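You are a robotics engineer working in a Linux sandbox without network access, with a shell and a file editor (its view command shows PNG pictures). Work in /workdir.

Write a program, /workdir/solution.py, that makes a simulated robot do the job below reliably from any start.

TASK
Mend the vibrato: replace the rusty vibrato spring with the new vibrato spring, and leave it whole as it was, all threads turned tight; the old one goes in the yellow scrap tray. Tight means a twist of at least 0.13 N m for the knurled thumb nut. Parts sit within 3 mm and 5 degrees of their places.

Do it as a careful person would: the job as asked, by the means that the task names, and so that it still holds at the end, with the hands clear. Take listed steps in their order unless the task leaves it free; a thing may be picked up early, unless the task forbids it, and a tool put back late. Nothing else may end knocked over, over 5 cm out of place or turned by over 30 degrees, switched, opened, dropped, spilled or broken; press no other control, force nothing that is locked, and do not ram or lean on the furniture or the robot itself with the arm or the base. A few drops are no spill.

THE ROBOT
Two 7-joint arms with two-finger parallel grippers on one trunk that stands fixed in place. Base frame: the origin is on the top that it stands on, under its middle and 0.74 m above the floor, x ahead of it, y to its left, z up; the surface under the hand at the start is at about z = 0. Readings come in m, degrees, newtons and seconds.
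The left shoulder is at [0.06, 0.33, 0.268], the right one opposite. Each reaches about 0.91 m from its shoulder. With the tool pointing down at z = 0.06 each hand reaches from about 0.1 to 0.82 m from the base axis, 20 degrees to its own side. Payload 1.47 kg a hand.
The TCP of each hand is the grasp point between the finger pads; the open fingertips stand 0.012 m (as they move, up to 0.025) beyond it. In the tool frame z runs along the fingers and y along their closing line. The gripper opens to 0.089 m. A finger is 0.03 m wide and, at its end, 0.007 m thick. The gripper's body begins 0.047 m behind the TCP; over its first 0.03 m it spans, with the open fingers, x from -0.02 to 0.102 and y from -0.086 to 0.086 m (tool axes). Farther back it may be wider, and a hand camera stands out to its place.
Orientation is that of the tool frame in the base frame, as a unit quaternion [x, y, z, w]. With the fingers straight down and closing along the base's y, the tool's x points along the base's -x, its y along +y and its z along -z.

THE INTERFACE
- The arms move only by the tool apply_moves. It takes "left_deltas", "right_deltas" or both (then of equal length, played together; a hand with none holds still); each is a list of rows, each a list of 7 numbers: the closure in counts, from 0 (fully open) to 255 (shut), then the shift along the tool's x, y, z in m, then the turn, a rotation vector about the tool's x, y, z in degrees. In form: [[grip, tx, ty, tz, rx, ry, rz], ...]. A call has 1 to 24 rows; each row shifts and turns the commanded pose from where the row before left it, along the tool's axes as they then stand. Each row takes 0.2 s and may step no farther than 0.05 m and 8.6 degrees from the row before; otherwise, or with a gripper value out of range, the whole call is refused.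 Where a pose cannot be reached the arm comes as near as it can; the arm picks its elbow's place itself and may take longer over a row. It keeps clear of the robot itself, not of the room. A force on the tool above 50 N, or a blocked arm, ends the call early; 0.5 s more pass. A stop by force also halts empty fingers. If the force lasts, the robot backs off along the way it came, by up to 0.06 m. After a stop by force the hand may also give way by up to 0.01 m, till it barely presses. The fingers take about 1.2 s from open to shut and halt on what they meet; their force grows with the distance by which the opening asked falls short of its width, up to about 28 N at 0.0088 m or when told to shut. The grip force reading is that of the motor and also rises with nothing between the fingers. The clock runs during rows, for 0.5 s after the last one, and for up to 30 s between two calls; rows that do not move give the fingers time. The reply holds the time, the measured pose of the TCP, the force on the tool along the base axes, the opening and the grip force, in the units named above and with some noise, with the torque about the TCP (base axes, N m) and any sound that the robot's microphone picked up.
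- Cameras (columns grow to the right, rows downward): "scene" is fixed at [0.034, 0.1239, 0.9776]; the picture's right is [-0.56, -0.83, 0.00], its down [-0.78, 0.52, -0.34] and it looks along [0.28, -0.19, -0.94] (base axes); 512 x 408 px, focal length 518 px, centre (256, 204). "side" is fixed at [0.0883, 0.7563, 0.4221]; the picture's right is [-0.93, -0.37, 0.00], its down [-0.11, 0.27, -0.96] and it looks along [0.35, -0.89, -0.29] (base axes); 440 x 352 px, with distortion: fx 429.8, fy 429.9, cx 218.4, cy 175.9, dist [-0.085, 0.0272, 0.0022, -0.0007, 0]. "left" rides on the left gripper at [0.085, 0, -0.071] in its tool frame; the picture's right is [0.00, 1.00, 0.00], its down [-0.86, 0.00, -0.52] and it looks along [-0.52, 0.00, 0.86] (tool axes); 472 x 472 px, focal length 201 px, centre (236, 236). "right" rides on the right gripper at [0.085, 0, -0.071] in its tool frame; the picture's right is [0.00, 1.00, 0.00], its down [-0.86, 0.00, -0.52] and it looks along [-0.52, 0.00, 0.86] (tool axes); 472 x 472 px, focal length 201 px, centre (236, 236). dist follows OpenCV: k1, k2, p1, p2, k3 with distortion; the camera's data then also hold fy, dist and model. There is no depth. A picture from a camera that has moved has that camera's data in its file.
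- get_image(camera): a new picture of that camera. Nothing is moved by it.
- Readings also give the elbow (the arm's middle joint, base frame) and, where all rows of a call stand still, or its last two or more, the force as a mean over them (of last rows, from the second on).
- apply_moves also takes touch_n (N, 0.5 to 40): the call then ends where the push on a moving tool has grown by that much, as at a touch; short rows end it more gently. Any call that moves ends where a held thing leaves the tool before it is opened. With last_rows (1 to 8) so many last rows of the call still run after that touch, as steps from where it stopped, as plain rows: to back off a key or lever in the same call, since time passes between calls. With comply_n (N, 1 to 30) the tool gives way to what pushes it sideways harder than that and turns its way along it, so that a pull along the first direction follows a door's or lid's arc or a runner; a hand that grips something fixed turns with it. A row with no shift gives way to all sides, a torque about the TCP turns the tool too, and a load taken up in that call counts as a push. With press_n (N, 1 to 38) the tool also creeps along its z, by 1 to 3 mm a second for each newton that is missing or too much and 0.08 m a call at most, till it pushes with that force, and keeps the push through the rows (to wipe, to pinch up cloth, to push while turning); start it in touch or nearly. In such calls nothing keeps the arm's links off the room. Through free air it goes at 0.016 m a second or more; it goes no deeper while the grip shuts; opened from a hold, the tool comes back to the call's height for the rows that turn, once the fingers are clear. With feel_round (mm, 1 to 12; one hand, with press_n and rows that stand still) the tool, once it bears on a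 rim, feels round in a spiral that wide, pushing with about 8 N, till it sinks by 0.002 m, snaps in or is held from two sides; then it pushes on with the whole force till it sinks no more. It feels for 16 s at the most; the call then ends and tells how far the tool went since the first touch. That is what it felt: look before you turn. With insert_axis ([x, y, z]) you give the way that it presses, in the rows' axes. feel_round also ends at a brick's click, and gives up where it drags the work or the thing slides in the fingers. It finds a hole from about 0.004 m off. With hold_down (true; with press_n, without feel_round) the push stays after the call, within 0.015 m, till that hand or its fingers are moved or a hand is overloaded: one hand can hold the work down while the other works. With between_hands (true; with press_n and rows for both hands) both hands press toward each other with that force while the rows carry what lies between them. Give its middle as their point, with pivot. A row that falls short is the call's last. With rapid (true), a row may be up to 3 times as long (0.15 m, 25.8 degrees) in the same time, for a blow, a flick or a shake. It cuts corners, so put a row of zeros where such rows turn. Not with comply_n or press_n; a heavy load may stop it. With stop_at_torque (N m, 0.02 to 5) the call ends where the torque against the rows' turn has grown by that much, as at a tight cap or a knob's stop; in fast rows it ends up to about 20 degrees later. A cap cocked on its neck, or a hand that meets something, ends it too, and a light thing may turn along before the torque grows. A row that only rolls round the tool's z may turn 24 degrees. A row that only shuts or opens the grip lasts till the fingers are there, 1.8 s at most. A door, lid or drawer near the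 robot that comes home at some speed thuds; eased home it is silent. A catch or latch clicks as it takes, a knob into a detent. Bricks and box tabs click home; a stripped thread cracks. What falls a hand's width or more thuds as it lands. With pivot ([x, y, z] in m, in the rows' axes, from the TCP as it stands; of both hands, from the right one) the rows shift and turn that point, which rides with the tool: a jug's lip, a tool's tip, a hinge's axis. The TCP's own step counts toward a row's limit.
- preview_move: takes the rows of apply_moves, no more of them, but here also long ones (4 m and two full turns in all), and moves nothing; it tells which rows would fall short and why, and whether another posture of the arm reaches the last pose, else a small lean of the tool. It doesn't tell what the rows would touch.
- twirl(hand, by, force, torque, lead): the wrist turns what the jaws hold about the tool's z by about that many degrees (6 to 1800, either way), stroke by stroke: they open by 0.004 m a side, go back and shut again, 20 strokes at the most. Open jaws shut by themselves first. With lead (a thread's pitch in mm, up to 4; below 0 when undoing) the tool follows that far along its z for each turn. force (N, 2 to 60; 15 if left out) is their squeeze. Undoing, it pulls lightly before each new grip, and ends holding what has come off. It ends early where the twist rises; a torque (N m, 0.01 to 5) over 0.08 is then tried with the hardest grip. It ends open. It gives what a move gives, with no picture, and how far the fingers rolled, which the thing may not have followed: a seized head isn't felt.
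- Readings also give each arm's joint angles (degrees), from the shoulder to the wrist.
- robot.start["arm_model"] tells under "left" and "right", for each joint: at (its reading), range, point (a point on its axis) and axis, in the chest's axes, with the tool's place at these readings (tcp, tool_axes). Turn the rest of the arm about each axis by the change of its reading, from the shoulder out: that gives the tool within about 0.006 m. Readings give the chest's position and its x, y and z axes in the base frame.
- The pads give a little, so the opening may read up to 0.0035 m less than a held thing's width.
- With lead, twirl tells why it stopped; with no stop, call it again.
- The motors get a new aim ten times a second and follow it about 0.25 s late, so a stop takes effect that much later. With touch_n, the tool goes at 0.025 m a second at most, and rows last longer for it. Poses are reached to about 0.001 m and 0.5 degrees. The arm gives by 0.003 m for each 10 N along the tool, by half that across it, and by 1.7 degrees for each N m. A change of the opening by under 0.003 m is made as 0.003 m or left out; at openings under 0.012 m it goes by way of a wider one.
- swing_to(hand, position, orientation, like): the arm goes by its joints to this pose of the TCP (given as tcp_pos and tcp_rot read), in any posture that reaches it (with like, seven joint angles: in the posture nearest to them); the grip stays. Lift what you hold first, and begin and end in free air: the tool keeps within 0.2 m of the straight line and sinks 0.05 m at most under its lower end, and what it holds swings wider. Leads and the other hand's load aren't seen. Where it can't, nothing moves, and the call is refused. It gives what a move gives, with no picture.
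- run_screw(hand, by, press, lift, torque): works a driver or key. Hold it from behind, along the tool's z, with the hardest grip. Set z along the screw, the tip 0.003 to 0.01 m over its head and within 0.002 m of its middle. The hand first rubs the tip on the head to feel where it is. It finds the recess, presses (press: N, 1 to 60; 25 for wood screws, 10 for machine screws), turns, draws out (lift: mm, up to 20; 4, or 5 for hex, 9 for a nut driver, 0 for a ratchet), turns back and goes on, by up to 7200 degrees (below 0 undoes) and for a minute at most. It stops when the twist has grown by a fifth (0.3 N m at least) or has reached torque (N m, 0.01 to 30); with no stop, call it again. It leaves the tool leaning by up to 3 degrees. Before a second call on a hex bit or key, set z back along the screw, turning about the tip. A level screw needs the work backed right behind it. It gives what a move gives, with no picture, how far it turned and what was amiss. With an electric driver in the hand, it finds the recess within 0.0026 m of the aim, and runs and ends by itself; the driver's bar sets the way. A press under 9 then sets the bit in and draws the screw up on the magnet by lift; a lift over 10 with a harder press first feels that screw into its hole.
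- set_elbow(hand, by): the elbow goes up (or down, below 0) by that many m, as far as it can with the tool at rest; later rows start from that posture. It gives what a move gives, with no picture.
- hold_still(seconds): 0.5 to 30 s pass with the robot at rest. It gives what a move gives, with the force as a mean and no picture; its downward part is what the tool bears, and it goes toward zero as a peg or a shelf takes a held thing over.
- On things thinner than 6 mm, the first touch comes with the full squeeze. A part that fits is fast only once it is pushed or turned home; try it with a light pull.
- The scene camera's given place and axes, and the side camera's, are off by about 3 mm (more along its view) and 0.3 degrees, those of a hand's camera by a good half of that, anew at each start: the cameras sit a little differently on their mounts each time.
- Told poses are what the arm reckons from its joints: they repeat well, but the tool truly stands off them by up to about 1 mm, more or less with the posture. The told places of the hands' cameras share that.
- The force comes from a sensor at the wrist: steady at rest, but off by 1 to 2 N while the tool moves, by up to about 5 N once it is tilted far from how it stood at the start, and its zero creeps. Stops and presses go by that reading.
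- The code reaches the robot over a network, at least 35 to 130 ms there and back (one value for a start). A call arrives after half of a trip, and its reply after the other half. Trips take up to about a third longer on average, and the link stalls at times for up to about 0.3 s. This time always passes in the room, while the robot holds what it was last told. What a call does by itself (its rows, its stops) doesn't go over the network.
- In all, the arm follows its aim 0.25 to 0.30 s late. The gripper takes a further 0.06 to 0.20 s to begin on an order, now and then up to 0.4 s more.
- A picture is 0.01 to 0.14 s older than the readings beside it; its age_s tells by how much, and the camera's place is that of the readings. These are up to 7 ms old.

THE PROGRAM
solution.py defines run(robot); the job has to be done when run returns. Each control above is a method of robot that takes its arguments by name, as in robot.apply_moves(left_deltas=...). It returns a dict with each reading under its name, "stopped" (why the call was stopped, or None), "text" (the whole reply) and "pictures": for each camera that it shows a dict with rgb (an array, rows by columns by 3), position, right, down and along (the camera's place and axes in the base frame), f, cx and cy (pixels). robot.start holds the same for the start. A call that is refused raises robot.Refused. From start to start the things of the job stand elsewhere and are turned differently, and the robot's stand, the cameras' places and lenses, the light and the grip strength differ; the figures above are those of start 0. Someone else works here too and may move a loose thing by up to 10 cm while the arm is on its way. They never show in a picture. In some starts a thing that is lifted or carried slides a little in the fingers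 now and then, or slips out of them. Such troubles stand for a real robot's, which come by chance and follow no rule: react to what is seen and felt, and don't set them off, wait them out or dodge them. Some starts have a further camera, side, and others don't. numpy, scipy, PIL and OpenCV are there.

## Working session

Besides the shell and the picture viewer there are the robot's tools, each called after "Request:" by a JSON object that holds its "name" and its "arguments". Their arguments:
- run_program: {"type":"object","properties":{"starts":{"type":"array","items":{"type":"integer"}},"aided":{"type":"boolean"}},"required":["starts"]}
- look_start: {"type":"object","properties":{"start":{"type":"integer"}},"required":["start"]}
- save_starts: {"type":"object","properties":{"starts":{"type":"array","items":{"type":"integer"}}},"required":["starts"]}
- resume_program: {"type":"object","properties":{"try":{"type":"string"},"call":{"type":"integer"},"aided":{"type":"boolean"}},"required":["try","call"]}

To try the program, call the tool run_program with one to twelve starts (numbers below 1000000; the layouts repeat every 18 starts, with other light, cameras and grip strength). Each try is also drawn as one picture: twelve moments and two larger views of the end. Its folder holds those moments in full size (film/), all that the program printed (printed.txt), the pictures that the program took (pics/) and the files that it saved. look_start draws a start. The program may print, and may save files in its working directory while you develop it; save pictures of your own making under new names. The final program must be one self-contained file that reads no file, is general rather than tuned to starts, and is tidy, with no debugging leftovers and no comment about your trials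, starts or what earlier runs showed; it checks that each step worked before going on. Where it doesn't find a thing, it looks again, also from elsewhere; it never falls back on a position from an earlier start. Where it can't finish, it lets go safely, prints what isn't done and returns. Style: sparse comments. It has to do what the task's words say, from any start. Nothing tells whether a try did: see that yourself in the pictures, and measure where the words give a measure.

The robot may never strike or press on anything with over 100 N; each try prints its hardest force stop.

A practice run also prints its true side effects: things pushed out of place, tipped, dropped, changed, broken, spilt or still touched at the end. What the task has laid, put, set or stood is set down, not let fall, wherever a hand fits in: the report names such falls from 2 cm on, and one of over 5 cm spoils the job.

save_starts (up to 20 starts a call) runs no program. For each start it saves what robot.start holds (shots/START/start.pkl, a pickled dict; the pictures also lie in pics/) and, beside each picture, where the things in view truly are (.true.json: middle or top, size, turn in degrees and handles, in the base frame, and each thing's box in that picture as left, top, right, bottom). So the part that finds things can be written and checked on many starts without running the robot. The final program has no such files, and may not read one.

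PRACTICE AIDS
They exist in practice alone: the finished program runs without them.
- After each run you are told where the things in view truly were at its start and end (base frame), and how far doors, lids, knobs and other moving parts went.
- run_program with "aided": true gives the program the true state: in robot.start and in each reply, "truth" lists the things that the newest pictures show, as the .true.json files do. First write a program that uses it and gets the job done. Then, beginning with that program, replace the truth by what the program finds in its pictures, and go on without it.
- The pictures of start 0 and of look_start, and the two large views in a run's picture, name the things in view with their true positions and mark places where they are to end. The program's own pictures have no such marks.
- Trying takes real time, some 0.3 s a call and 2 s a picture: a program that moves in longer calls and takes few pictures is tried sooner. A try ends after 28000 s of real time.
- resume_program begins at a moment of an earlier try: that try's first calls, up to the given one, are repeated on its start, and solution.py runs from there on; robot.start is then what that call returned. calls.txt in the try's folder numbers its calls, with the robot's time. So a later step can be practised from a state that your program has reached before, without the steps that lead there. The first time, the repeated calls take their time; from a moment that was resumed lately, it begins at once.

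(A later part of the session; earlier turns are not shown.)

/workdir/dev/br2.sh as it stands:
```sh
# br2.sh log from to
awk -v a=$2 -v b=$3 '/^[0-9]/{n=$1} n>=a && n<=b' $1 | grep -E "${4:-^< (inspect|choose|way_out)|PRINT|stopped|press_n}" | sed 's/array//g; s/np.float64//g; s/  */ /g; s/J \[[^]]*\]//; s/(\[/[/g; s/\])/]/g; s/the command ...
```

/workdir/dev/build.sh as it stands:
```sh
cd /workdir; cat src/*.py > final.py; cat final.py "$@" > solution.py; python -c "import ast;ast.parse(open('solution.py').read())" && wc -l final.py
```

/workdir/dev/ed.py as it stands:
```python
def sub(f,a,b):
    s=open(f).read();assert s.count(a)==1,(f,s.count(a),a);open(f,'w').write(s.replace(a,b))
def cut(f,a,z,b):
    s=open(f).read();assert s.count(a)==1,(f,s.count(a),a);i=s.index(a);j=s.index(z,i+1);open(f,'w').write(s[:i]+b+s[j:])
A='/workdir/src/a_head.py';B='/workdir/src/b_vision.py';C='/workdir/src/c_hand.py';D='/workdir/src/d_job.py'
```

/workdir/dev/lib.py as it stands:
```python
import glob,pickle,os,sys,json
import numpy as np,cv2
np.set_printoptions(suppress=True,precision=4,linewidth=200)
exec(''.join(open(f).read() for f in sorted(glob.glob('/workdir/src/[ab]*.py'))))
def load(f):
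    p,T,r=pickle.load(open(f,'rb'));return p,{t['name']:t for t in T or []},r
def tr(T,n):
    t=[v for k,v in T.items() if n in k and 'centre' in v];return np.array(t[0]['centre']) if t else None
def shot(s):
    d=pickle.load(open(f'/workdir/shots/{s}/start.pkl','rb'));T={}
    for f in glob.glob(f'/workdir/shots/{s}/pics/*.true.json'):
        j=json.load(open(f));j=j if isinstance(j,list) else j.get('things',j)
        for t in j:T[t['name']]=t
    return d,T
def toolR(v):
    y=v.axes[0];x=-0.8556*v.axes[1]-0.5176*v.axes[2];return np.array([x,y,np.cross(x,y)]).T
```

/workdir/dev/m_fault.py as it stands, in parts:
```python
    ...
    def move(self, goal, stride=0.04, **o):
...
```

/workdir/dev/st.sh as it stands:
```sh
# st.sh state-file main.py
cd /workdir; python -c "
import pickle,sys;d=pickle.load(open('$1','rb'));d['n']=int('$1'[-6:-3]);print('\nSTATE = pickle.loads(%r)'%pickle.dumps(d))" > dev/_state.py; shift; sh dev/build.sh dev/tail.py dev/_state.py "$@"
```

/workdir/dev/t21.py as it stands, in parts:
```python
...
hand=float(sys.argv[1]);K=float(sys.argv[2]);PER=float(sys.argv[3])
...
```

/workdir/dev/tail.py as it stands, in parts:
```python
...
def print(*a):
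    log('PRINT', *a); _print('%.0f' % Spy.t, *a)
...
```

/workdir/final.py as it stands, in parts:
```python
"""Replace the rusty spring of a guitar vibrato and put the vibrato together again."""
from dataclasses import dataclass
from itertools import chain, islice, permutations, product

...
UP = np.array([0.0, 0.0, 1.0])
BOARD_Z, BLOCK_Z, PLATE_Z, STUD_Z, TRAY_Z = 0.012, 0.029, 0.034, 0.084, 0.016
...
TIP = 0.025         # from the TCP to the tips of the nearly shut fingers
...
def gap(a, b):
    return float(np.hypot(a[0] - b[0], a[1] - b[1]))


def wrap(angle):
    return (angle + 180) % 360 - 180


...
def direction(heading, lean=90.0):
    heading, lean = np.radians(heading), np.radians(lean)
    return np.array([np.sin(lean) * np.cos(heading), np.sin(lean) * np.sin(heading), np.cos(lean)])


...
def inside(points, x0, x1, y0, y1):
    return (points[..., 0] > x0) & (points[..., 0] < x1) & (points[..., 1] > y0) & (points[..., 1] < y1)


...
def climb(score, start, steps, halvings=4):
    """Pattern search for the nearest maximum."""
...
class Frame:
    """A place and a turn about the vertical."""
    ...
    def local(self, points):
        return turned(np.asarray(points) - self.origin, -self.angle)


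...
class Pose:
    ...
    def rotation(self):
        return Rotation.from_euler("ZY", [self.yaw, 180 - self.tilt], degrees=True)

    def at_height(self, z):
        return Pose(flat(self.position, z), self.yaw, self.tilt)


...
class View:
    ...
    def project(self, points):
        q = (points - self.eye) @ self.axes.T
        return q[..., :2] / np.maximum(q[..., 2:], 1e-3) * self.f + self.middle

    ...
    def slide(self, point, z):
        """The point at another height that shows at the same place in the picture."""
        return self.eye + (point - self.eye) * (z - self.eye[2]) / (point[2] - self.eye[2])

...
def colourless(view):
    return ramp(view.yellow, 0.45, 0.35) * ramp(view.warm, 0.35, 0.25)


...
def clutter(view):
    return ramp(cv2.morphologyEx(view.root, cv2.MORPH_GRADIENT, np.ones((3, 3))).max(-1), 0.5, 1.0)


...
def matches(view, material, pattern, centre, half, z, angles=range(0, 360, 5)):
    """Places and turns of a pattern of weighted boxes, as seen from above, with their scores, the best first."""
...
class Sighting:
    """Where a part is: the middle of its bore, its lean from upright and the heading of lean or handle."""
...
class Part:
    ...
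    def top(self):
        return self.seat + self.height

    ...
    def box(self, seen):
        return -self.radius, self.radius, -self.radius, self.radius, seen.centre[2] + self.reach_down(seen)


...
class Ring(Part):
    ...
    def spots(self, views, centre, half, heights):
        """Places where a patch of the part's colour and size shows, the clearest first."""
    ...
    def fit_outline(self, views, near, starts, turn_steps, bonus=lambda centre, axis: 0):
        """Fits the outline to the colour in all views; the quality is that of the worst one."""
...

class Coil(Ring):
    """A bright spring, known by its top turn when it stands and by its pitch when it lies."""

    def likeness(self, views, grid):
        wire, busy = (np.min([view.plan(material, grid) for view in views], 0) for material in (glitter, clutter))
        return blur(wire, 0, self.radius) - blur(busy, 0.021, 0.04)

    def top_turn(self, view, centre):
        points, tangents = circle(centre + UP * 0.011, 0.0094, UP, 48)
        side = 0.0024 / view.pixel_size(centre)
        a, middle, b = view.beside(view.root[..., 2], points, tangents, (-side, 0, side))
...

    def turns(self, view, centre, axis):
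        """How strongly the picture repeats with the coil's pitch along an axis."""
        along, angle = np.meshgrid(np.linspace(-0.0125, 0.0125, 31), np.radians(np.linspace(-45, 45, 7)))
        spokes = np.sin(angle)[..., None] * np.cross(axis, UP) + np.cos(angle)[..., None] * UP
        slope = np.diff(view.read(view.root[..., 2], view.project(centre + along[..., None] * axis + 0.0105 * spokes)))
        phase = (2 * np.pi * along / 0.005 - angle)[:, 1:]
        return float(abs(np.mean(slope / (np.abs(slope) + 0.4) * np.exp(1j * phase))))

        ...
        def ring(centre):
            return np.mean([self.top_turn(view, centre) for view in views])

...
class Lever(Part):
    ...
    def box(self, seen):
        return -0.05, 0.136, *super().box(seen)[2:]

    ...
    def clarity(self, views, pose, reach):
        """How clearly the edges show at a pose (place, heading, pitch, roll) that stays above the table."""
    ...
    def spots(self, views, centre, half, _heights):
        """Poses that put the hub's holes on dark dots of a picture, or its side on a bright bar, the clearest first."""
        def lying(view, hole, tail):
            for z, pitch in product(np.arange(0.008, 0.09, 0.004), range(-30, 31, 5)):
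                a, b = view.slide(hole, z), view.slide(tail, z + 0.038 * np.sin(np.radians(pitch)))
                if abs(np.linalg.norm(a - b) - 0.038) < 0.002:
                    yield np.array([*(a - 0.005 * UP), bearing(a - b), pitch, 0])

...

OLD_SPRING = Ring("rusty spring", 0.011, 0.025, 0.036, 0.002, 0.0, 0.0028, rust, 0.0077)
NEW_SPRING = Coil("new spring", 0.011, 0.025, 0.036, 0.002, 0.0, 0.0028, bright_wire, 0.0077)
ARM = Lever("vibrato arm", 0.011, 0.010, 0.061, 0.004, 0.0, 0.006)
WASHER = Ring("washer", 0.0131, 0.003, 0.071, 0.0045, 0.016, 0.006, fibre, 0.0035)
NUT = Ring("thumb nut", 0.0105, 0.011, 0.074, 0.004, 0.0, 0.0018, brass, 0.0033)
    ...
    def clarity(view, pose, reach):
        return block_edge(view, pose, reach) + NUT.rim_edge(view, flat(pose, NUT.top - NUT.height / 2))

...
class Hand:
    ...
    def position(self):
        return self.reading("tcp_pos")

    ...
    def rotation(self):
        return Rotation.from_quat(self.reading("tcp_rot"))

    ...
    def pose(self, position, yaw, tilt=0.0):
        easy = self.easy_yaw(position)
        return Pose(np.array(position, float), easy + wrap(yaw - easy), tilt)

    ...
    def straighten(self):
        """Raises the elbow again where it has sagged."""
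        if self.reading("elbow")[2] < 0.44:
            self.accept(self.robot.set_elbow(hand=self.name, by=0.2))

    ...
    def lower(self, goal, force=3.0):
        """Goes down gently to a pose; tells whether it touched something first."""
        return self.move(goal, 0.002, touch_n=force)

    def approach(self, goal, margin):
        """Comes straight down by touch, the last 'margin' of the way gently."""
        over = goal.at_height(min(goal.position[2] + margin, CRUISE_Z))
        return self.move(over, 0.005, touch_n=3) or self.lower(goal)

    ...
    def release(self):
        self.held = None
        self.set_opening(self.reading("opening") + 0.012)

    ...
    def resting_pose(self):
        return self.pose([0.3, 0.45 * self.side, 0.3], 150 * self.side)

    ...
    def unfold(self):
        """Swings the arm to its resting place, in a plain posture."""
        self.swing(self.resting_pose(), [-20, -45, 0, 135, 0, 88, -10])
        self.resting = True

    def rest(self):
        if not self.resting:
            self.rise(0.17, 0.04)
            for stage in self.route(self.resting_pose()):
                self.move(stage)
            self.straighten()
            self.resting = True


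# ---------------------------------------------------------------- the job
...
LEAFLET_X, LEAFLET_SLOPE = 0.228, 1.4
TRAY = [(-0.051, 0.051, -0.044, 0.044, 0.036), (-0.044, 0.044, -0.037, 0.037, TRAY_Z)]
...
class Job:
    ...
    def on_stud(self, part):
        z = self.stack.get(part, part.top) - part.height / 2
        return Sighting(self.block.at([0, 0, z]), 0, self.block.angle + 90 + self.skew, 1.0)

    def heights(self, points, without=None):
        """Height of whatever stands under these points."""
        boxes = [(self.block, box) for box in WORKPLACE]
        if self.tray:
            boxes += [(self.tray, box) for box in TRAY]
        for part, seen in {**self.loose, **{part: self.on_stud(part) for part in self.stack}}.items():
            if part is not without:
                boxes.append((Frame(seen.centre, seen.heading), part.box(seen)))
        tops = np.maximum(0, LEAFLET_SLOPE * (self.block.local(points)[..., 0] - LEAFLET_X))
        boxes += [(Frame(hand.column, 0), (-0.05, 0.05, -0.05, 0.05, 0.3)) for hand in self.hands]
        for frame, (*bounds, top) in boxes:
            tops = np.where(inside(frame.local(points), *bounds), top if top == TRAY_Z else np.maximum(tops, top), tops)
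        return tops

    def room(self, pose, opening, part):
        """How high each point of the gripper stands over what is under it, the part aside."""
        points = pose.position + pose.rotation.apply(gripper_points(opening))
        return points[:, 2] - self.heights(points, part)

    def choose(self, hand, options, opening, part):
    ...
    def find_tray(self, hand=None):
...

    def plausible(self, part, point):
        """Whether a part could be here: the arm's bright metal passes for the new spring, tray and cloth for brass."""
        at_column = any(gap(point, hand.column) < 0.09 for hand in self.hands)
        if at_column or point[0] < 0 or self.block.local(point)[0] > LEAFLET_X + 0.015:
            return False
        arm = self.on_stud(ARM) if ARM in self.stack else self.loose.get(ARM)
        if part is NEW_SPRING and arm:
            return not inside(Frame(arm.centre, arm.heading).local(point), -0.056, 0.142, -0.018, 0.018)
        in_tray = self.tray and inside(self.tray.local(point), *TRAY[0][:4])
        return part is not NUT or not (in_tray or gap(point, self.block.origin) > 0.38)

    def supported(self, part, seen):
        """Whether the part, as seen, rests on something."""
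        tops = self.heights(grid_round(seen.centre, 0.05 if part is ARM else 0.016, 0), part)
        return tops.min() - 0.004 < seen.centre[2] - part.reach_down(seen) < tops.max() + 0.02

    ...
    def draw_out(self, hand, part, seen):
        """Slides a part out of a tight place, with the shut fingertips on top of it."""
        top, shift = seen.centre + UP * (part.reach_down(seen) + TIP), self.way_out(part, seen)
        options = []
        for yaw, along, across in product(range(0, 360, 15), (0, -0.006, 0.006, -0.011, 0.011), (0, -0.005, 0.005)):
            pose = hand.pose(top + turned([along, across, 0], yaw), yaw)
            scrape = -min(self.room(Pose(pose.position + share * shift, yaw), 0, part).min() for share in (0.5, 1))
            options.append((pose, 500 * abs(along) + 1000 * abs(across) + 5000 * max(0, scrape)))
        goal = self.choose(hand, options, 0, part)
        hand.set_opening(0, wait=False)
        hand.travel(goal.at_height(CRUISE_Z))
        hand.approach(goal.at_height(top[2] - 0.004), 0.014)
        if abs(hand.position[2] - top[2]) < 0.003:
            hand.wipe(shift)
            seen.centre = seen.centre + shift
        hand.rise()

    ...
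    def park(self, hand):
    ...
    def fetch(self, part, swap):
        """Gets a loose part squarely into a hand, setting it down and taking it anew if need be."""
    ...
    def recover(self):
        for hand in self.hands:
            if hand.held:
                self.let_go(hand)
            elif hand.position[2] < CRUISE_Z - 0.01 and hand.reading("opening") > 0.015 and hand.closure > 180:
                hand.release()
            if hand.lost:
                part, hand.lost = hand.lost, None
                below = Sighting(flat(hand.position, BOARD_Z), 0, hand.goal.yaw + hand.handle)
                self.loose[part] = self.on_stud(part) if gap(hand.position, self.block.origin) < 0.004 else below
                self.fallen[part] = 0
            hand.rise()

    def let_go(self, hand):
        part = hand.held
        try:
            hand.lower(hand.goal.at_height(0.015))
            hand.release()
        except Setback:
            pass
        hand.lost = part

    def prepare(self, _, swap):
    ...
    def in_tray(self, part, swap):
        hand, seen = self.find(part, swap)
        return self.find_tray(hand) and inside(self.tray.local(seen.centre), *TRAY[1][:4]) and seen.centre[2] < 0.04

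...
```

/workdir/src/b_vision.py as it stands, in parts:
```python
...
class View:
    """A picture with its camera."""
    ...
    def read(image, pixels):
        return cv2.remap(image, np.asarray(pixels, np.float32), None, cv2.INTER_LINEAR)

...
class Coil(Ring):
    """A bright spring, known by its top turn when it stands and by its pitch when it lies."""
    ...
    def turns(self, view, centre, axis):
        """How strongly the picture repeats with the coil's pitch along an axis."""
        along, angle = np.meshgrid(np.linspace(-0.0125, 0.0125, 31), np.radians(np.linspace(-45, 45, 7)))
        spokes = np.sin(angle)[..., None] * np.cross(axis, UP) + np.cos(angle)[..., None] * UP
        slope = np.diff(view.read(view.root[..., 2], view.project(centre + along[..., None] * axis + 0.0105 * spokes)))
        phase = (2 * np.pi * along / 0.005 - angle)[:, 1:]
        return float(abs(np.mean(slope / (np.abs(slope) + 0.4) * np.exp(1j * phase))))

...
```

View /workdir/v.png

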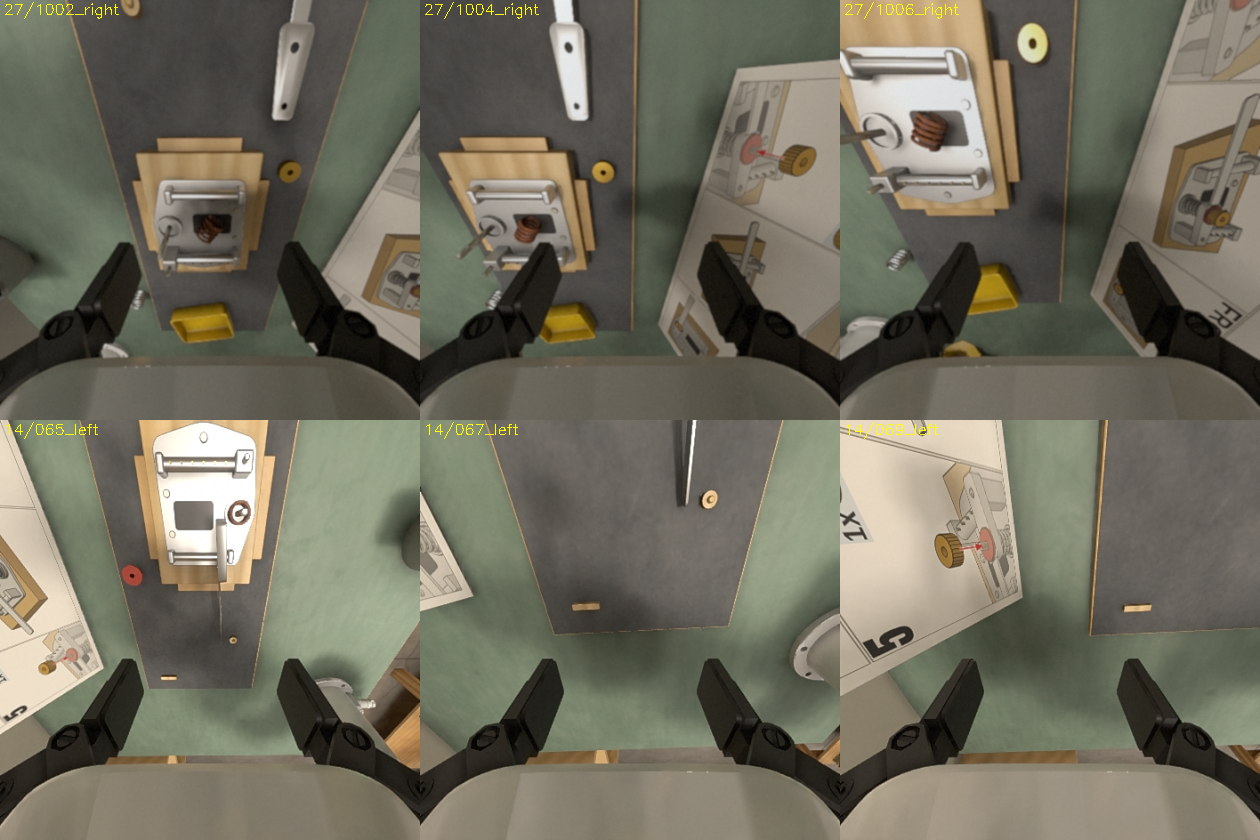

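```bash
cd /workdir; grep -a -E "inspect S|PRINT|^< choose|TOUCH|press_n|^> set_down" runs/050_start27/log.txt | sed -n '/STAGED rusty/,$p' | sed "s/array//g; s/  */ /g; s/('truth', (/T/; s/'err'.*//; s/ J \[.*//; s/(\[/[/g; s/\])/]/g; s/PRINT Setback: the//; s/{'touch_n': [0-9.]*}/t/; s/ apply [0-9]*//; s/^< //; s/ Fz.*//; s/inspect //" | cut -c1-100 | awk 'NR<=8 || NR>=34' | head -62
```

```text
PRINT STAGED rusty [ 4. -32.] -> [ 17. -16. 45.] 90
PRINT Setback: staged.
S[0.2994 0.0617 0.0479] lean 75 head 45.4 q 0.75) T[0.3 , 0.065, 0.045], -36.0, 90), 
S[0.3013 0.0621 0.0465] lean 0 head 0.0 q 0.64) T[0.3 , 0.065, 0.045], -36.0, 90), 
choose P[0.3013 0.0621 0.084 ] 225 0) 
182 l 445.3 t [0.3021, 0.0613, 0.0797]
S[0.3009 0.0628 0.0465] lean 0 head 0.0 q 0.63) T[0.3 , 0.065, 0.045], -36.0, 90), 
choose P[0.3009 0.0628 0.084 ] 210 0) 
S[0.3009 0.0683 0.0465] lean 0 head 0.0 q 0.66) T[0.3 , 0.065, 0.045], -36.0, 90), 
choose P[0.3009 0.0683 0.084 ] -45 0) 
S[0.3004 0.0662 0.0465] lean 0 head 0.0 q 0.64) T[0.3 , 0.065, 0.045], -36.0, 90), 
choose P[0.3074 0.0662 0.0695] -180 0) 
296 r 624.5 t [0.3072, 0.0667, 0.078]
 fingers met something on their way to the rusty spring.
S[0.3003 0.0626 0.0465] lean 0 head 0.0 q 0.63) T[0.3 , 0.065, 0.045], -36.0, 90), 
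S[0.2999 0.0612 0.0465] lean 0 head 0.0 q 0.63) T[0.3 , 0.065, 0.045], -36.0, 90), 
choose P[0.2999 0.0612 0.084 ] 30 0) 
314 l 650.7 t [0.3, 0.0612, 0.0852]
315 l 656.1 {'press_n': 4} [0.3207, 0.0724, 0.08]
316 l 661.1 {'press_n': 4} [0.3394, 0.0832, 0.0798]
S[0.3296 0.0812 0.0465] lean 0 head 0.0 q 0.67) T[0.328, 0.082, 0.045], -36.0, 90), 
choose P[0.3296 0.0812 0.0695] 90 0) 
 grip missed the rusty spring.
S[0.3298 0.0806 0.0468] lean 81 head 55.9 q 0.74) T[0.33 , 0.082, 0.045], -34.0, 90), 
S[0.3293 0.0801 0.0495] lean 51 head 139.5 q 0.66) T[0.33 , 0.082, 0.045], -34.0, 90), 
S[0.3293 0.08 0.0468] lean 81 head 46.9 q 0.78) T[0.33 , 0.082, 0.045], -34.0, 90), 
S[0.3306 0.0795 0.0465] lean 0 head 0.0 q 0.69) T[0.33 , 0.082, 0.045], -34.0, 90), 
S[0.4161 0.1508 0.0271] lean 36 head -27.0 q 0.84) T[0.33 , 0.082, 0.045], -34.0, 90), 
choose P[0.4161 0.1508 0.0502] 153 0) 
 grip missed the rusty spring.
S[0.3342 0.0856 0.0465] lean 0 head 0.0 q 0.76) T[0.33 , 0.082, 0.045], -34.0, 90), 
S[0.3317 0.0853 0.0465] lean 0 head 0.0 q 0.72) T[0.33 , 0.082, 0.045], -34.0, 90), 
S[0.3302 0.0859 0.0465] lean 0 head 0.0 q 0.75) T[0.33 , 0.082, 0.045], -34.0, 90), 
S[0.1596 0.3392 0.022 ] lean 38 head -53.2 q 0.83) T[0.33 , 0.082, 0.045], -34.0, 90), 
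S[0.1558 0.3445 0.0145] lean 36 head -52.1 q 0.89) T[0.33 , 0.082, 0.045], -34.0, 90), 
 left hand has no way to get at the rusty spring.
S[0.1527 0.353 0.0125] lean 0 head 0.0 q 0.87) T[0.33 , 0.082, 0.045], -34.0, 90), 
S[0.1552 0.3527 0.0212] lean 14 head 47.6 q 0.93) T[0.33 , 0.082, 0.045], -34.0, 90), 
 right hand has no way to get at the rusty spring.
S[0.33 0.0857 0.0465] lean 0 head 0.0 q 0.74) T[0.33 , 0.082, 0.045], -34.0, 90), 
S[0.3297 0.096 0.0534] lean 32 head 116.6 q 0.79) T[0.33 , 0.082, 0.045], -34.0, 90), 
S[0.332 0.0787 0.0512] lean 50 head -84.0 q 0.80) T[0.33 , 0.082, 0.045], -34.0, 90), 
S[0.3247 0.0867 0.0476] lean 77 head -94.5 q 0.76) T[0.33 , 0.082, 0.045], -34.0, 90), 
S[0.334 0.0862 0.0465] lean 0 head 0.0 q 0.74) T[0.33 , 0.082, 0.045], -34.0, 90), 
S[0.3327 0.0848 0.0465] lean 0 head 0.0 q 0.74) T[0.33 , 0.082, 0.045], -34.0, 90), 
S[0.3299 0.0869 0.0499] lean 39 head 130.1 q 0.81) T[0.33 , 0.082, 0.045], -34.0, 90), 
choose P[0.3247 0.0867 0.0706] -94 0) 
760 r 1215.4 t [0.3253, 0.0866, 0.0759]
 fingers met something on their way to the rusty spring.
S[0.3267 0.0867 0.0465] lean 0 head 0.0 q 0.72) T[0.327, 0.083, 0.045], -34.0, 90), 
S[0.3317 0.0847 0.0465] lean 0 head 0.0 q 0.74) T[0.327, 0.083, 0.045], -34.0, 90), 
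S[0.3253 0.0924 0.0552] lean 54 head 87.8 q 0.77) T[0.327, 0.083, 0.045], -34.0, 90), 
S[0.3235 0.0729 0.0518] lean 22 head -87.4 q 0.83) T[0.327, 0.083, 0.045], -34.0, 90), 
S[0.3266 0.0862 0.0465] lean 0 head 0.0 q 0.73) T[0.327, 0.083, 0.045], -34.0, 90), 
S[0.3319 0.0856 0.0465] lean 0 head 0.0 q 0.73) T[0.327, 0.083, 0.045], -34.0, 90), 
S[0.3254 0.0929 0.051 ] lean 27 head 136.5 q 0.83) T[0.327, 0.083, 0.045], -34.0, 90), 
S[0.3289 0.0781 0.0498] lean 58 head -84.8 q 0.83) T[0.327, 0.083, 0.045], -34.0, 90), 
choose P[0.3266 0.0862 0.084 ] -225 0) 
S[0.3266 0.0861 0.0465] lean 0 head 0.0 q 0.73) T[0.327, 0.083, 0.045], -34.0, 90), 
S[0.3283 0.0879 0.0465] lean 0 head 0.0 q 0.72) T[0.327, 0.083, 0.045], -34.0, 90), 
S[0.3277 0.0818 0.0472] lean 40 head -45.8 q 0.84) T[0.327, 0.083, 0.045], -34.0, 90), 
S[0.3249 0.0796 0.0465] lean 24 head -86.6 q 0.87) T[0.327, 0.083, 0.045], -34.0, 90), 
```

```bash
cd /workdir; sed -n '/^class Coil/,/^def lever_face/p' src/b_vision.py | sed -n '21,45p'; cat > dev/t28.py <<'E'
exec(open('/workdir/dev/lib.py').read())
import re, collections
class T(Coil): pass
c = Coil("r", 0.011, 0.025, 0.036, 0.002, 0.0, 0.0028, rust, 0.0077)
rows = collections.defaultdict(list)
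for log in sorted(glob.glob('/workdir/runs/0[345]*/log.txt')):
    d = os.path.dirname(log); pics = None; n = 0
    for l in open(log, errors='replace'):
        if l.startswith('> inspect') : pics = [] if 'rusty' in l else None
        elif pics is not None and '   pic' in l: pics.append(l.split()[-1])
        elif pics and l.startswith('< inspect S') and n < 7:
            m = np.array(re.search(r'\[(.*?)\]', l).group(1).split(), float)
            try: P = [load(f'{d}/{p}.pkl') for p in pics[:2]]
            except Exception: continue
            t = P[-1][1].get('rusty vibrato spring')
            if not t or gap(m, t['centre']) > 0.02: continue
            n += 1; views = [View(p[0]) for p in P]; tc = np.array(t['centre'])
            best = max((np.mean([c.turns(v, m + s, direction(h)) for v in views]), h) for h in range(0, 180, 10) for s in np.mgrid[-4:5:4, -4:5:4, -3:4:3].reshape(3, -1).T * 0.001)
            kind = ('lying' if 60 < t['tilt'] < 120 else 'standing') + (' plate' if tc[2] > 0.04 else '')
            rows[kind].append((round(float(best[0]), 2), int(wrap(2 * (best[1] - t['yaw'] - 90)) / 2)) if 'lying' in kind else round(float(best[0]), 2))
            pics = None
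for k, v in rows.items(): print(k, len(v), sorted(v)[-12:] if 'standing' in k else sorted(v))
E
python dev/t28.py
```

```text
        return float(abs(np.mean(slope / (np.abs(slope) + 0.4) * np.exp(1j * phase))))

    def examine(self, views, guess):
        def ring(centre):
            return np.mean([self.top_turn(view, centre) for view in views])

        def coiled(centre, axis):
            return np.mean([self.turns(view, centre, axis) for view in views])

        rough = self.fit_outline(views, guess.centre, [(0, 0)], (0, 0))
        shifts = np.mgrid[-4:5:2, -4:5:2, -9:10:3].reshape(3, -1).T * 0.001
        starts = sorted(rough.centre + shifts, key=ring)[-4:]
        centre, clear = max((climb(ring, start, [0.001, 0.001, 0.002]) for start in starts), key=lambda fit: fit[1])
        if clear > 0.55 and rough.quality > 0.35:
            return Sighting(centre, quality=clear)
        lying = self.fit_outline(views, rough.centre, [(90, h) for h in range(0, 180, 30)], (0, 15), coiled)
        return lying if lying.quality > 0.6 and coiled(lying.centre, direction(lying.heading)) > 0.19 else None


def lever_face(face):
standing 31 [0.08, 0.08, 0.08, 0.08, 0.08, 0.08, 0.08, 0.08, 0.09, 0.09, 0.09, 0.1]
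standing plate 4 [0.08, 0.08, 0.09, 0.1]
lying 21 [(0.18, 0), (0.2, -4), (0.25, -2), (0.26, -4), (0.26, -2), (0.26, 0), (0.28, -3), (0.28, -3), (0.28, 0), (0.29, 0), (0.3, 0), (0.31, -1), (0.31, 0), (0.31, 0), (0.32, -1), (0.32, 0), (0.32, 0), (0.32, 0), (0.33, 1), (0.34, 1), (0.35, 1)]
lying plate 7 [(0.15, -4), (0.16, -14), (0.16, -14), (0.18, -14), (0.18, -4), (0.18, -4), (0.26, -4)]
```

```bash
cd /workdir; cp -r src dev/src_050; cat > dev/e7.py <<'E'
exec(open('dev/ed.py').read())
s = open(B).read()
turns = s[s.index("    def turns(self, view, centre, axis):"):s.index("    def examine(self, views, guess):\n        def ring(centre):")]
sub(B, turns, "")
sub(B, '''class Coil(Ring):
    """A bright spring, known by its top turn when it stands and by its pitch when it lies."""
''', '''class Spring(Ring):
    """A spring, known by its pitch when it lies."""
    LEAST_PITCH = 0.13

''' + turns + '''    def lying(self, views, near):
        def coiled(centre, axis):
            return np.mean([self.turns(view, centre, axis) for view in views])

        seen = self.fit_outline(views, near, [(90, h) for h in range(0, 180, 30)], (0, 15), coiled)
        return seen if seen.quality > 0.6 and coiled(seen.centre, direction(seen.heading)) > self.LEAST_PITCH else None

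    def examine(self, views, guess):
        seen = super().examine(views, guess)
        return seen and (self.lying(views, seen.centre) or seen)


class Coil(Spring):
    """A bright spring, known by its top turn when it stands."""
    LEAST_PITCH = 0.19
''')
sub(B, '''        def coiled(centre, axis):
            return np.mean([self.turns(view, centre, axis) for view in views])

        rough = ''', '''        rough = ''')
cut(B, "        lying = self.fit_outline(views, rough.centre, [(90", "\n\ndef lever_face", "        return self.lying(views, rough.centre)\n")
sub(B, 'OLD_SPRING = Ring("rusty', 'OLD_SPRING = Spring("rusty')
E
python dev/e7.py; python - <<'E'
s = open('/workdir/dev/t28.py').read()
i = s.index("            best = max("); j = s.index("            pics = None\nfor k")
s = s[:i] + '''            r = OLD_SPRING.examine(views, Sighting(m)); o = Ring.examine(OLD_SPRING, views, Sighting(m))
            kind = ('lying' if 60 < t['tilt'] < 120 else 'standing') + (' plate' if tc[2] > 0.04 else '')
            f = lambda r: r and (int(r.lean), int(wrap(2 * (r.heading - t['yaw'] - 90)) / 2), round(gap(r.centre, tc) * 1e3))
            rows[kind].append((f(o), f(r)) if 'lying' in kind else r and int(r.lean))
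''' + s[j:s.index("for k, v in rows")] + "for k, v in rows.items(): print(k, len(v), str(v).replace(' ', ''))\n"
open('/workdir/dev/t28.py', 'w').write(s)
E
python dev/t28.py
```

```text
standing 31 [0,0,0,0,0,0,0,0,0,0,0,0,0,0,0,0,0,0,0,0,0,0,0,0,0,0,0,0,0,0,0]
standing plate 4 [0,0,0,0]
lying 21 [((83,-3,5),(90,1,4)),((82,-3,4),(90,0,3)),((76,-3,6),(90,1,3)),((17,65,2),(90,1,2)),((81,3,2),(90,0,1)),((77,0,2),(90,1,1)),((86,0,0),(90,1,2)),((86,-2,1),(90,1,1)),((83,-1,1),(90,1,1)),((86,-1,1),(90,1,1)),((84,-2,1),(90,1,1)),((82,2,1),(90,0,1)),((81,1,1),(90,0,1)),((81,1,1),(90,0,1)),((81,0,2),(90,0,0)),((80,0,2),(90,0,0)),((81,2,2),(90,1,1)),((82,1,3),(90,1,2)),((84,2,4),(90,-1,3)),((85,3,3),(90,0,3)),((82,4,3),(90,0,1))]
lying plate 7 [((73,3,1),(90,2,2)),((0,-54,1),(90,-1,2)),((0,-54,2),(90,-5,2)),((0,-54,2),(90,-3,2)),((0,-54,1),(90,-12,2)),((0,-54,1),(90,-14,2)),((0,-54,0),(90,-7,2))]
```

```bash
cd /workdir; cat > dev/t29.py <<'E'
exec(open('/workdir/dev/lib.py').read())
import time
p = load('/workdir/runs/045_start120/155_right.pkl')[0]; v = View(p)
for px in ((83, 183), (83, 150), (83, 215), (112, 183)):
    d = v.axes.T @ np.array([(px[0] - 236) / v.f, (px[1] - 236) / v.f, 1]); print('post', (v.eye - d * v.eye[2] / d[2]).round(3), end=' ')
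print()
fs = sorted(glob.glob('/workdir/runs/050_start14/*_*.pkl'), key=lambda f: int(os.path.basename(f).split('_')[0]))
true = np.array([0.299, 0.0321, 0.045]); n = 0
def smooth_bar(view): return (1 - clutter(view)) * colourless(view)
PAT = [(-0.05, 0.015, -0.007, 0.007, 1), (-0.044, 0.011, -0.003, 0.003, -1)]
for f in fs:
    k = int(os.path.basename(f).split('_')[0])
    if k < 64: continue
    v = View(load(f)[0]); q = v.project(true)
    if not (40 < q[0] < 430 and 40 < q[1] < 330): continue
    best = max((climb(lambda p: ARM.clarity([v], p, 2.0), [*true, 94, 10, r], [0.002, 0.002, 0.003, 1.5, 3, 0], 2) for r in (90, -90)), key=lambda t: t[1])
    s = [(round(gap(x.centre, true) * 1e3), round(x.quality, 2)) for x in islice(ARM.spots([v], true, 0.2, None), 3)]
    rank = lambda mat, pat: [i for i, (b, _) in enumerate(islice(matches(v, mat, pat, true, 0.25, 0.056), 20)) if abs(Frame(v.slide(true + 0.011 * UP, 0.056), 94).local(b.origin)[1]) < 0.004 and abs(wrap(2 * (b.angle - 94))) < 20 and gap(b.origin, true) < 0.05]
    print(k, f[-9:-4], 'true', best[0].round(3), round(best[1], 2), 'spots', s, rank(bright_bar, ARM.ON_EDGE), rank(clutter, PAT)); n += 1
    if n > 9: break
E
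python dev/t29.py
```

```text
post [ 0.001 -0.009  0.   ] post [0.02  0.039 0.   ] post [-0.021 -0.063  0.   ] post [ 0.046 -0.009  0.   ] 
65 _left true [ 0.302  0.034  0.045 94.75  19.    90.   ] 0.41 spots [(50, 0.38), (209, 0.47)] [] []
75 _left true [ 0.299  0.037  0.045 94.75  10.    90.   ] 0.32 spots [(364, 0.41)] [] []
77 _left true [  0.299   0.039   0.045  93.25   13.    -90.   ] 0.39 spots [(0, 0.39), (16, 0.47), (414, 0.47)] [] []
79 _left true [  0.303   0.036   0.044  91.75   13.    -90.   ] 0.41 spots [(18, 0.41)] [] [2]
81 _left true [ 0.301  0.036  0.048 97.    10.    90.   ] 0.29 spots [(315, 0.42)] [] []
85 scene true [ 0.299  0.027  0.046 94.    11.5   90.   ] 0.3 spots [(308, 0.39)] [] []
97 _left true [  0.305   0.031   0.051  91.75   14.5   -90.   ] 0.35 spots [] [] []
127 scene true [ 0.299  0.027  0.045 94.    13.    90.   ] 0.3 spots [(308, 0.39)] [] []
146 _left true [  0.305   0.036   0.05   92.5    13.    -90.   ] 0.38 spots [(345, 0.59), (205, 0.41)] [] []
208 right true [ 0.301  0.031  0.045 95.5   10.    90.   ] 0.48 spots [] [] []
```

```bash
cd /workdir; cat > dev/e7.py <<'E'
exec(open('dev/ed.py').read())
cut(D, "    def plausible(self, part, point):", "    def supported(", '''    def plausible(self, part, point):
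        """Whether a part could be here, within the work area and away from the things that pass for it."""
        x, y, _ = self.block.local(point)
        at_robot = any(gap(point, column) < 0.09 for column in (self.left.column, self.right.column, (0, 0)))
        if at_robot or point[0] < 0 or x > LEAFLET_X + 0.015 or abs(y) > 0.38:
            return False
        arm = self.on_stud(ARM) if ARM in self.stack else self.loose.get(ARM)
        if part is NEW_SPRING and arm:
            return not inside(Frame(arm.centre, arm.heading).local(point), -0.056, 0.142, -0.018, 0.018)
        if part is OLD_SPRING:
            return all(gap(point, self.loose[other].centre) > 0.018 for other in (NUT, WASHER) if other in self.loose)
        return not (part is NUT and self.over_tray(point, TRAY[0]))

''')
sub(D, '''    def heights(self, points, without=None):''', '''    def over_tray(self, point, box=TRAY[1]):
        return bool(self.tray and inside(self.tray.local(point), *box[:4]))

    def heights(self, points, without=None):''')
sub(D, '''        return points[:, 2] - self.heights(points, part)
''', '''        tops = self.heights(points, part)
        if not self.over_tray(pose.position + pose.rotation.apply([0, 0, TIP])):
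            # A finger inside the tray would take its wall along with the part.
            tops[tops == TRAY_Z] = TRAY[0][4]
        return points[:, 2] - tops
''')
sub(D, "self.find_tray(hand) and inside(self.tray.local(seen.centre), *TRAY[1][:4]) and seen.centre[2] < 0.04", "self.find_tray(hand) and self.over_tray(seen.centre) and seen.centre[2] < 0.04")
sub(D, '''        hand.approach(goal.at_height(top[2] - 0.004), 0.014)
        if abs(hand.position[2] - top[2]) < 0.003:
''', '''        if hand.approach(goal.at_height(top[2] - 0.007), 0.017) and hand.position[2] < top[2] + 0.003:
''')
sub(D, '''        for hand in self.hands:
            hand.rest()
        print(''', '''        for hand in self.hands:
            with suppress(self.robot.Refused):
                hand.rest()
        print(''')
sub(A, "from dataclasses import dataclass\n", "from contextlib import suppress\nfrom dataclasses import dataclass\n")
sub(D, '''        try:
            hand.lower(hand.goal.at_height(0.015))
            hand.release()
        except Setback:
            pass
''', '''        with suppress(Setback):
            hand.lower(hand.goal.at_height(0.015))
            hand.release()
''')
sub(C, '''                self.move(stage)
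            self.straighten()
            self.resting = True''', '''                self.move(stage)
            if gap(self.position, self.resting_pose().position) > 0.03:
                self.unfold()
            self.straighten()
            self.resting = True''')
E
python dev/e7.py; awk 'length>120{print FILENAME": "FNR}' src/*.py; sh dev/build.sh dev/tail.py dev/m_fault.py
```

```text
1493 final.py
```

Request:
{"name": "run_program", "arguments": {"starts": [12,14,17,20,27], "aided": true}}

```text
start 12: the program ran to its end; ended at 789 s after 296 calls; force stops 0; side effects: none; picture: runs/051_start12/film.png
truly, at the start (base frame, m): new vibrato spring middle [0.194, -0.117, 0.013], turned -28.0 degrees; vibrato arm middle [0.282, 0.123, 0.066], turned -90.0 degrees; fibre washer middle [0.282, 0.08, 0.072], turned -90.0 degrees; knurled thumb nut middle [0.282, 0.08, 0.079], turned -90.0 degrees; rusty vibrato spring middle [0.282, 0.08, 0.048], turned -90.0 degrees; scrap tray top [0.303, -0.155, 0.016], turned -90.0 degrees; yellow scrap tray middle [0.303, -0.155, 0.024], turned -90.0 degrees; vibrato leaflet middle [0.616, 0.095, 0.133], turned -89.0 degrees; vibrato tailpiece middle [0.318, 0.08, 0.048], turned -90.0 degrees; grey work board middle [0.333, 0.09, 0.012], turned -90.0 degrees
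truly, at the end (base frame, m): new vibrato spring middle [0.282, 0.081, 0.048], turned 110.0 degrees; vibrato arm middle [0.282, 0.123, 0.066], turned -91.0 degrees; fibre washer middle [0.282, 0.08, 0.072], turned -88.0 degrees; knurled thumb nut middle [0.282, 0.08, 0.079], turned -44.0 degrees; rusty vibrato spring middle [0.302, -0.154, 0.029], turned -90.0 degrees; scrap tray top [0.303, -0.155, 0.016], turned -90.0 degrees; polishing cloth middle [0.196, -0.48, 0.018], its own corners [[0.13, -0.416, 0.001], [0.102, -0.496, 0.023], [0.252, -0.476, 0.001], [0.221, -0.374, 0.001]], 25% lying open; yellow scrap tray middle [0.303, -0.155, 0.024], turned -90.0 degrees; folded red t-shirt middle [0.172, -0.742, 0.029], turned -89.0 degrees; folded red t-shirt middle [0.179, -0.739, 0.009], turned -91.0 degrees
284 STAGED vibrat [33. 46.] -> [32. 60. 49.] 17
284 Setback: staged.
378 STAGED new sp [-22. -49.] -> [-101.  -58.   11.] 90
378 Setback: staged.
530 STAGED washer [34. 18.] -> [36. 20. 36.] 0
530 Setback: staged.
789 The vibrato is mended.

start 14: the program ran to its end; ended at 1600 s after 515 calls; force stops 0; side effects: none; picture: runs/051_start14/film.png
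truly, at the start (base frame, m): new vibrato spring middle [0.334, -0.171, 0.025], turned 41.0 degrees; vibrato arm middle [0.282, 0.023, 0.066], turned -90.0 degrees; fibre washer middle [0.282, -0.02, 0.072], turned -90.0 degrees; knurled thumb nut middle [0.282, -0.02, 0.079], turned -90.0 degrees; rusty vibrato spring middle [0.282, -0.02, 0.048], turned -90.0 degrees; scrap tray top [0.303, -0.255, 0.016], turned -90.0 degrees; yellow scrap tray middle [0.303, -0.255, 0.024], turned -90.0 degrees; vibrato tailpiece middle [0.318, -0.02, 0.048], turned -90.0 degrees; vibrato leaflet middle [0.615, 0.024, 0.133], turned -91.0 degrees; grey work board middle [0.333, -0.01, 0.012], turned -90.0 degrees; polishing cloth middle [0.196, -0.58, 0.018], its own corners [[0.13, -0.516, 0.001], [0.102, -0.596, 0.023], [0.252, -0.576, 0.001], [0.221, -0.474, 0.001]], 25% lying open
truly, at the end (base frame, m): new vibrato spring middle [0.281, -0.019, 0.048], turned 46.0 degrees; vibrato arm middle [0.282, 0.023, 0.066], turned -91.0 degrees; fibre washer middle [0.282, -0.019, 0.072], turned -122.0 degrees; knurled thumb nut middle [0.282, -0.02, 0.079], turned -73.0 degrees; rusty vibrato spring middle [0.304, -0.251, 0.029], turned -91.0 degrees; scrap tray top [0.303, -0.255, 0.016], turned -90.0 degrees; polishing cloth middle [0.196, -0.58, 0.018], its own corners [[0.13, -0.516, 0.001], [0.102, -0.596, 0.023], [0.252, -0.576, 0.001], [0.221, -0.474, 0.001]], 25% lying open; yellow scrap tray middle [0.303, -0.255, 0.024], turned -90.0 degrees
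251 STAGED thumb  [91. 48.] -> [124.  41.  18.] 180
251 Setback: staged.
347 STAGED rusty  [  1. -15.] -> [  1. -17.  52.] 9
347 Setback: staged.
506 STAGED vibrat [37. 50.] -> [27. 61. 48.] 16
506 Setback: staged.
680 Setback: the thumb nut slid past the start of its thread, and has been turned over.
956 Setback: the thumb nut is not home.
1405 Setback: the thumb nut slid past the start of its thread, and has been turned over.
1600 The vibrato is mended.

start 17: the program ran to its end; ended at 798 s after 305 calls; force stops 0; side effects: none; picture: runs/051_start17/film.png
truly, at the start (base frame, m): new vibrato spring middle [0.193, -0.139, 0.011], turned 88.0 degrees; vibrato arm middle [0.282, 0.123, 0.066], turned -90.0 degrees; fibre washer middle [0.282, 0.08, 0.072], turned -90.0 degrees; knurled thumb nut middle [0.282, 0.08, 0.079], turned -90.0 degrees; rusty vibrato spring middle [0.282, 0.08, 0.048], turned -90.0 degrees; scrap tray top [0.303, -0.155, 0.016], turned -90.0 degrees; vibrato tailpiece middle [0.318, 0.08, 0.048], turned -90.0 degrees; grey work board middle [0.333, 0.09, 0.012], turned -90.0 degrees; vibrato leaflet middle [0.606, 0.083, 0.133], turned -93.0 degrees; yellow scrap tray middle [0.303, -0.155, 0.024], turned -90.0 degrees
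truly, at the end (base frame, m): new vibrato spring middle [0.282, 0.081, 0.048], turned -165.0 degrees; vibrato arm middle [0.283, 0.123, 0.066], turned -91.0 degrees; fibre washer middle [0.282, 0.08, 0.072], turned -91.0 degrees; knurled thumb nut middle [0.282, 0.08, 0.079], turned -166.0 degrees; rusty vibrato spring middle [0.303, -0.155, 0.029], turned -90.0 degrees; scrap tray top [0.303, -0.155, 0.016], turned -90.0 degrees; polishing cloth middle [0.196, -0.48, 0.018], its own corners [[0.13, -0.416, 0.001], [0.101, -0.496, 0.023], [0.252, -0.476, 0.001], [0.221, -0.374, 0.001]], 25% lying open; yellow scrap tray middle [0.303, -0.155, 0.024], turned -90.0 degrees; folded red t-shirt middle [0.172, -0.742, 0.029], turned -89.0 degrees; folded red t-shirt middle [0.179, -0.739, 0.009], turned -91.0 degrees
234 Setback: the thumb nut slipped out of the fingers.
307 STAGED vibrat [61. 85.] -> [ 59. 105.  31.] 9
307 Setback: staged.
600 Setback: the thumb nut slid past the start of its thread, and has been turned over.
798 The vibrato is mended.

start 20: the program ran to its end; ended at 820 s after 312 calls; force stops 0; side effects: none; picture: runs/051_start20/film.png
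truly, at the start (base frame, m): new vibrato spring middle [0.296, -0.081, 0.025], turned -116.0 degrees; vibrato arm middle [0.282, 0.123, 0.066], turned -90.0 degrees; fibre washer middle [0.282, 0.08, 0.072], turned -90.0 degrees; knurled thumb nut middle [0.282, 0.08, 0.079], turned -90.0 degrees; rusty vibrato spring middle [0.282, 0.08, 0.048], turned -90.0 degrees; scrap tray top [0.303, -0.155, 0.016], turned -90.0 degrees; vibrato tailpiece middle [0.318, 0.08, 0.048], turned -90.0 degrees; yellow scrap tray middle [0.303, -0.155, 0.024], turned -90.0 degrees; grey work board middle [0.333, 0.09, 0.012], turned -90.0 degrees; vibrato leaflet middle [0.623, 0.118, 0.133], turned -91.0 degrees
truly, at the end (base frame, m): new vibrato spring middle [0.282, 0.08, 0.048], turned 136.0 degrees; vibrato arm middle [0.282, 0.123, 0.066], turned -90.0 degrees; fibre washer middle [0.282, 0.08, 0.072], turned -89.0 degrees; knurled thumb nut middle [0.282, 0.08, 0.079], turned 78.0 degrees; rusty vibrato spring middle [0.303, -0.153, 0.027], turned 0.0 degrees; scrap tray top [0.304, -0.155, 0.016], turned -90.0 degrees; polishing cloth middle [0.196, -0.48, 0.018], its own corners [[0.13, -0.416, 0.001], [0.101, -0.496, 0.023], [0.252, -0.476, 0.001], [0.221, -0.374, 0.001]], 25% lying open; yellow scrap tray middle [0.304, -0.155, 0.024], turned -90.0 degrees; folded red t-shirt middle [0.172, -0.742, 0.029], turned -89.0 degrees; folded red t-shirt middle [0.179, -0.739, 0.009], turned -91.0 degrees
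265 STAGED washer [40. 22.] -> [40. 23. 36.] 0
265 Setback: staged.
361 STAGED rusty  [  3. -24.] -> [ 27. -18.  45.] 90
361 Setback: staged.
464 STAGED new sp [  6. -64.] -> [ -32. -129.   23.] 90
464 Setback: staged.
820 The vibrato is mended.

start 27: the program ran to its end; ended at 811 s after 311 calls; force stops 0; side effects: none; picture: runs/051_start27/film.png
truly, at the start (base frame, m): new vibrato spring middle [0.202, -0.096, 0.013], turned 15.0 degrees; vibrato arm middle [0.282, 0.123, 0.066], turned -90.0 degrees; fibre washer middle [0.282, 0.08, 0.072], turned -90.0 degrees; knurled thumb nut middle [0.282, 0.08, 0.079], turned -90.0 degrees; rusty vibrato spring middle [0.282, 0.08, 0.048], turned -90.0 degrees; scrap tray top [0.315, -0.151, 0.016], turned -77.0 degrees; vibrato tailpiece middle [0.318, 0.08, 0.048], turned -90.0 degrees; yellow scrap tray middle [0.315, -0.151, 0.024], turned -77.0 degrees; grey work board middle [0.333, 0.09, 0.012], turned -90.0 degrees; vibrato leaflet middle [0.609, 0.009, 0.133], turned -95.0 degrees
truly, at the end (base frame, m): new vibrato spring middle [0.282, 0.079, 0.048], turned 107.0 degrees; vibrato arm middle [0.283, 0.122, 0.066], turned -90.0 degrees; fibre washer middle [0.283, 0.079, 0.072], turned -126.0 degrees; knurled thumb nut middle [0.283, 0.08, 0.079], turned -83.0 degrees; rusty vibrato spring middle [0.317, -0.151, 0.029], turned -90.0 degrees; scrap tray top [0.316, -0.152, 0.016], turned -77.0 degrees; polishing cloth middle [0.196, -0.48, 0.018], its own corners [[0.13, -0.416, 0.001], [0.102, -0.496, 0.023], [0.252, -0.476, 0.001], [0.221, -0.374, 0.001]], 25% lying open; yellow scrap tray middle [0.316, -0.152, 0.024], turned -77.0 degrees; folded red t-shirt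 middle [0.172, -0.742, 0.029], turned -89.0 degrees; folded red t-shirt middle [0.179, -0.739, 0.009], turned -91.0 degrees
234 STAGED thumb  [23. 14.] -> [23. 14. 40.] 0
234 Setback: staged.
304 STAGED washer [21. 11.] -> [23. 13. 39.] 166
304 Setback: staged.
398 STAGED vibrat [37. 54.] -> [31. 66. 47.] 16
398 Setback: staged.
811 The vibrato is mended.
```

```bash
cd /workdir; for x in "17 new" "27 rusty" "20 rusty" "12 new"; do set -- $x; grep -a -A8 "STAGED $2" runs/050_start$1/log.txt | grep -a STATE | head -1; done; grep -a -E "^< (seat|tighten|stack_height)|PRINT|in hand|^> (tumble|take_from)|twirl" runs/051_start14/log.txt | sed -n '/STAGED vibrat/,$p' | sed "s/array//g; s/  */ /g; s/< register.*'in hand'/hand/; s/'thought.*//; s/ J \[[^]]*\]//; s/ Fz.* op [0-9.]*//; s/np.float64//" | cut -c1-120 | tail -32; cat > dev/m1.py <<'E'
def main(job):
    job.fallen[NEW_SPRING] = 1
    for _ in range(4):
        try:
            hand = job.fetch(NEW_SPRING, False); job.park(hand); print('got'); break
        except Setback as e: print(e); job.recover()
E
n=$(grep -a -A8 "STAGED new" runs/050_start17/log.txt | grep -a STATE | head -1 | awk '{printf "%03d", $2}'); sh dev/st.sh runs/050_start17/state_$n.st dev/m1.py
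```

```text
STATE 213
STATE 129
STATE 99
STATE 168
> tumble left 51:31
PRINT Setback: the thumb nut slid past the start of its thread, and has been turned over.
hand, ([-0.3, -0.2, 21.6]), (-68.0, 1), 
< seat -0.0008 
348 l 778.9 twirl 0 {'by': 1500} [0.282, -0.0199, 0.1032] ['fingers rolled: 1020.0', 'strokes: 7']
350 l 839.8 twirl 0 {'by': 1500} [0.2809, -0.0204, 0.1011] ['fingers rolled: 900.0', 'strokes: 6']
352 l 900.8 twirl 0 {'by': 1500} [0.2816, -0.021, 0.1015] ['fingers rolled: 900.0', 'strokes: 6']
354 l 948.0 twirl 0 {'by': 1500} [0.2821, -0.0206, 0.1015] the twist at the wrist rose to the torque asked for ['fingers
< tighten True 
< stack_height 0.0816 
PRINT Setback: the thumb nut is not home.
> take_from_stud right thumb nut 55:40
369 r 1041.1 twirl 0 {'by': -1500} [0.2811, -0.0211, 0.1008] ['fingers rolled: -841.0', 'strokes: 7']
370 r 1114.0 twirl 0 {'by': -1500} [0.2813, -0.02, 0.1026] ['fingers rolled: -900.0', 'strokes: 6']
371 r 1188.1 twirl 0 {'by': -1500} [0.2816, -0.0202, 0.105] ['fingers rolled: -900.0', 'strokes: 6']
372 r 1245.4 twirl 0 {'by': -1500} [0.2821, -0.0208, 0.1115] it has come off its thread and is still held ['fingers roll
< stack_height 0.0701 
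hand, ([-1. , 0.4, 23.6]), (-121.0, 0), 
< seat 0.0001 
< stack_height 0.0738 
hand, ([ 0.4, 0. , 21.3]), (106.0, 180), 
< seat -0.0051 
> tumble left 02:07
PRINT Setback: the thumb nut slid past the start of its thread, and has been turned over.
hand, ([-0. , -0.2, 21.3]), (-60.0, 0), 
< seat -0.0003 
502 l 1489.5 twirl 0 {'by': 1500} [0.2816, -0.0195, 0.102] ['fingers rolled: 1020.0', 'strokes: 7']
504 l 1550.8 twirl 0 {'by': 1500} [0.2816, -0.0199, 0.1015] ['fingers rolled: 900.0', 'strokes: 6']
506 l 1587.7 twirl 0 {'by': 1500} [0.2817, -0.0191, 0.1017] the twist at the wrist rose to the torque asked for ['finger
< tighten True 
< stack_height 0.0845 
PRINT The vibrato is mended.
1493 final.py
```

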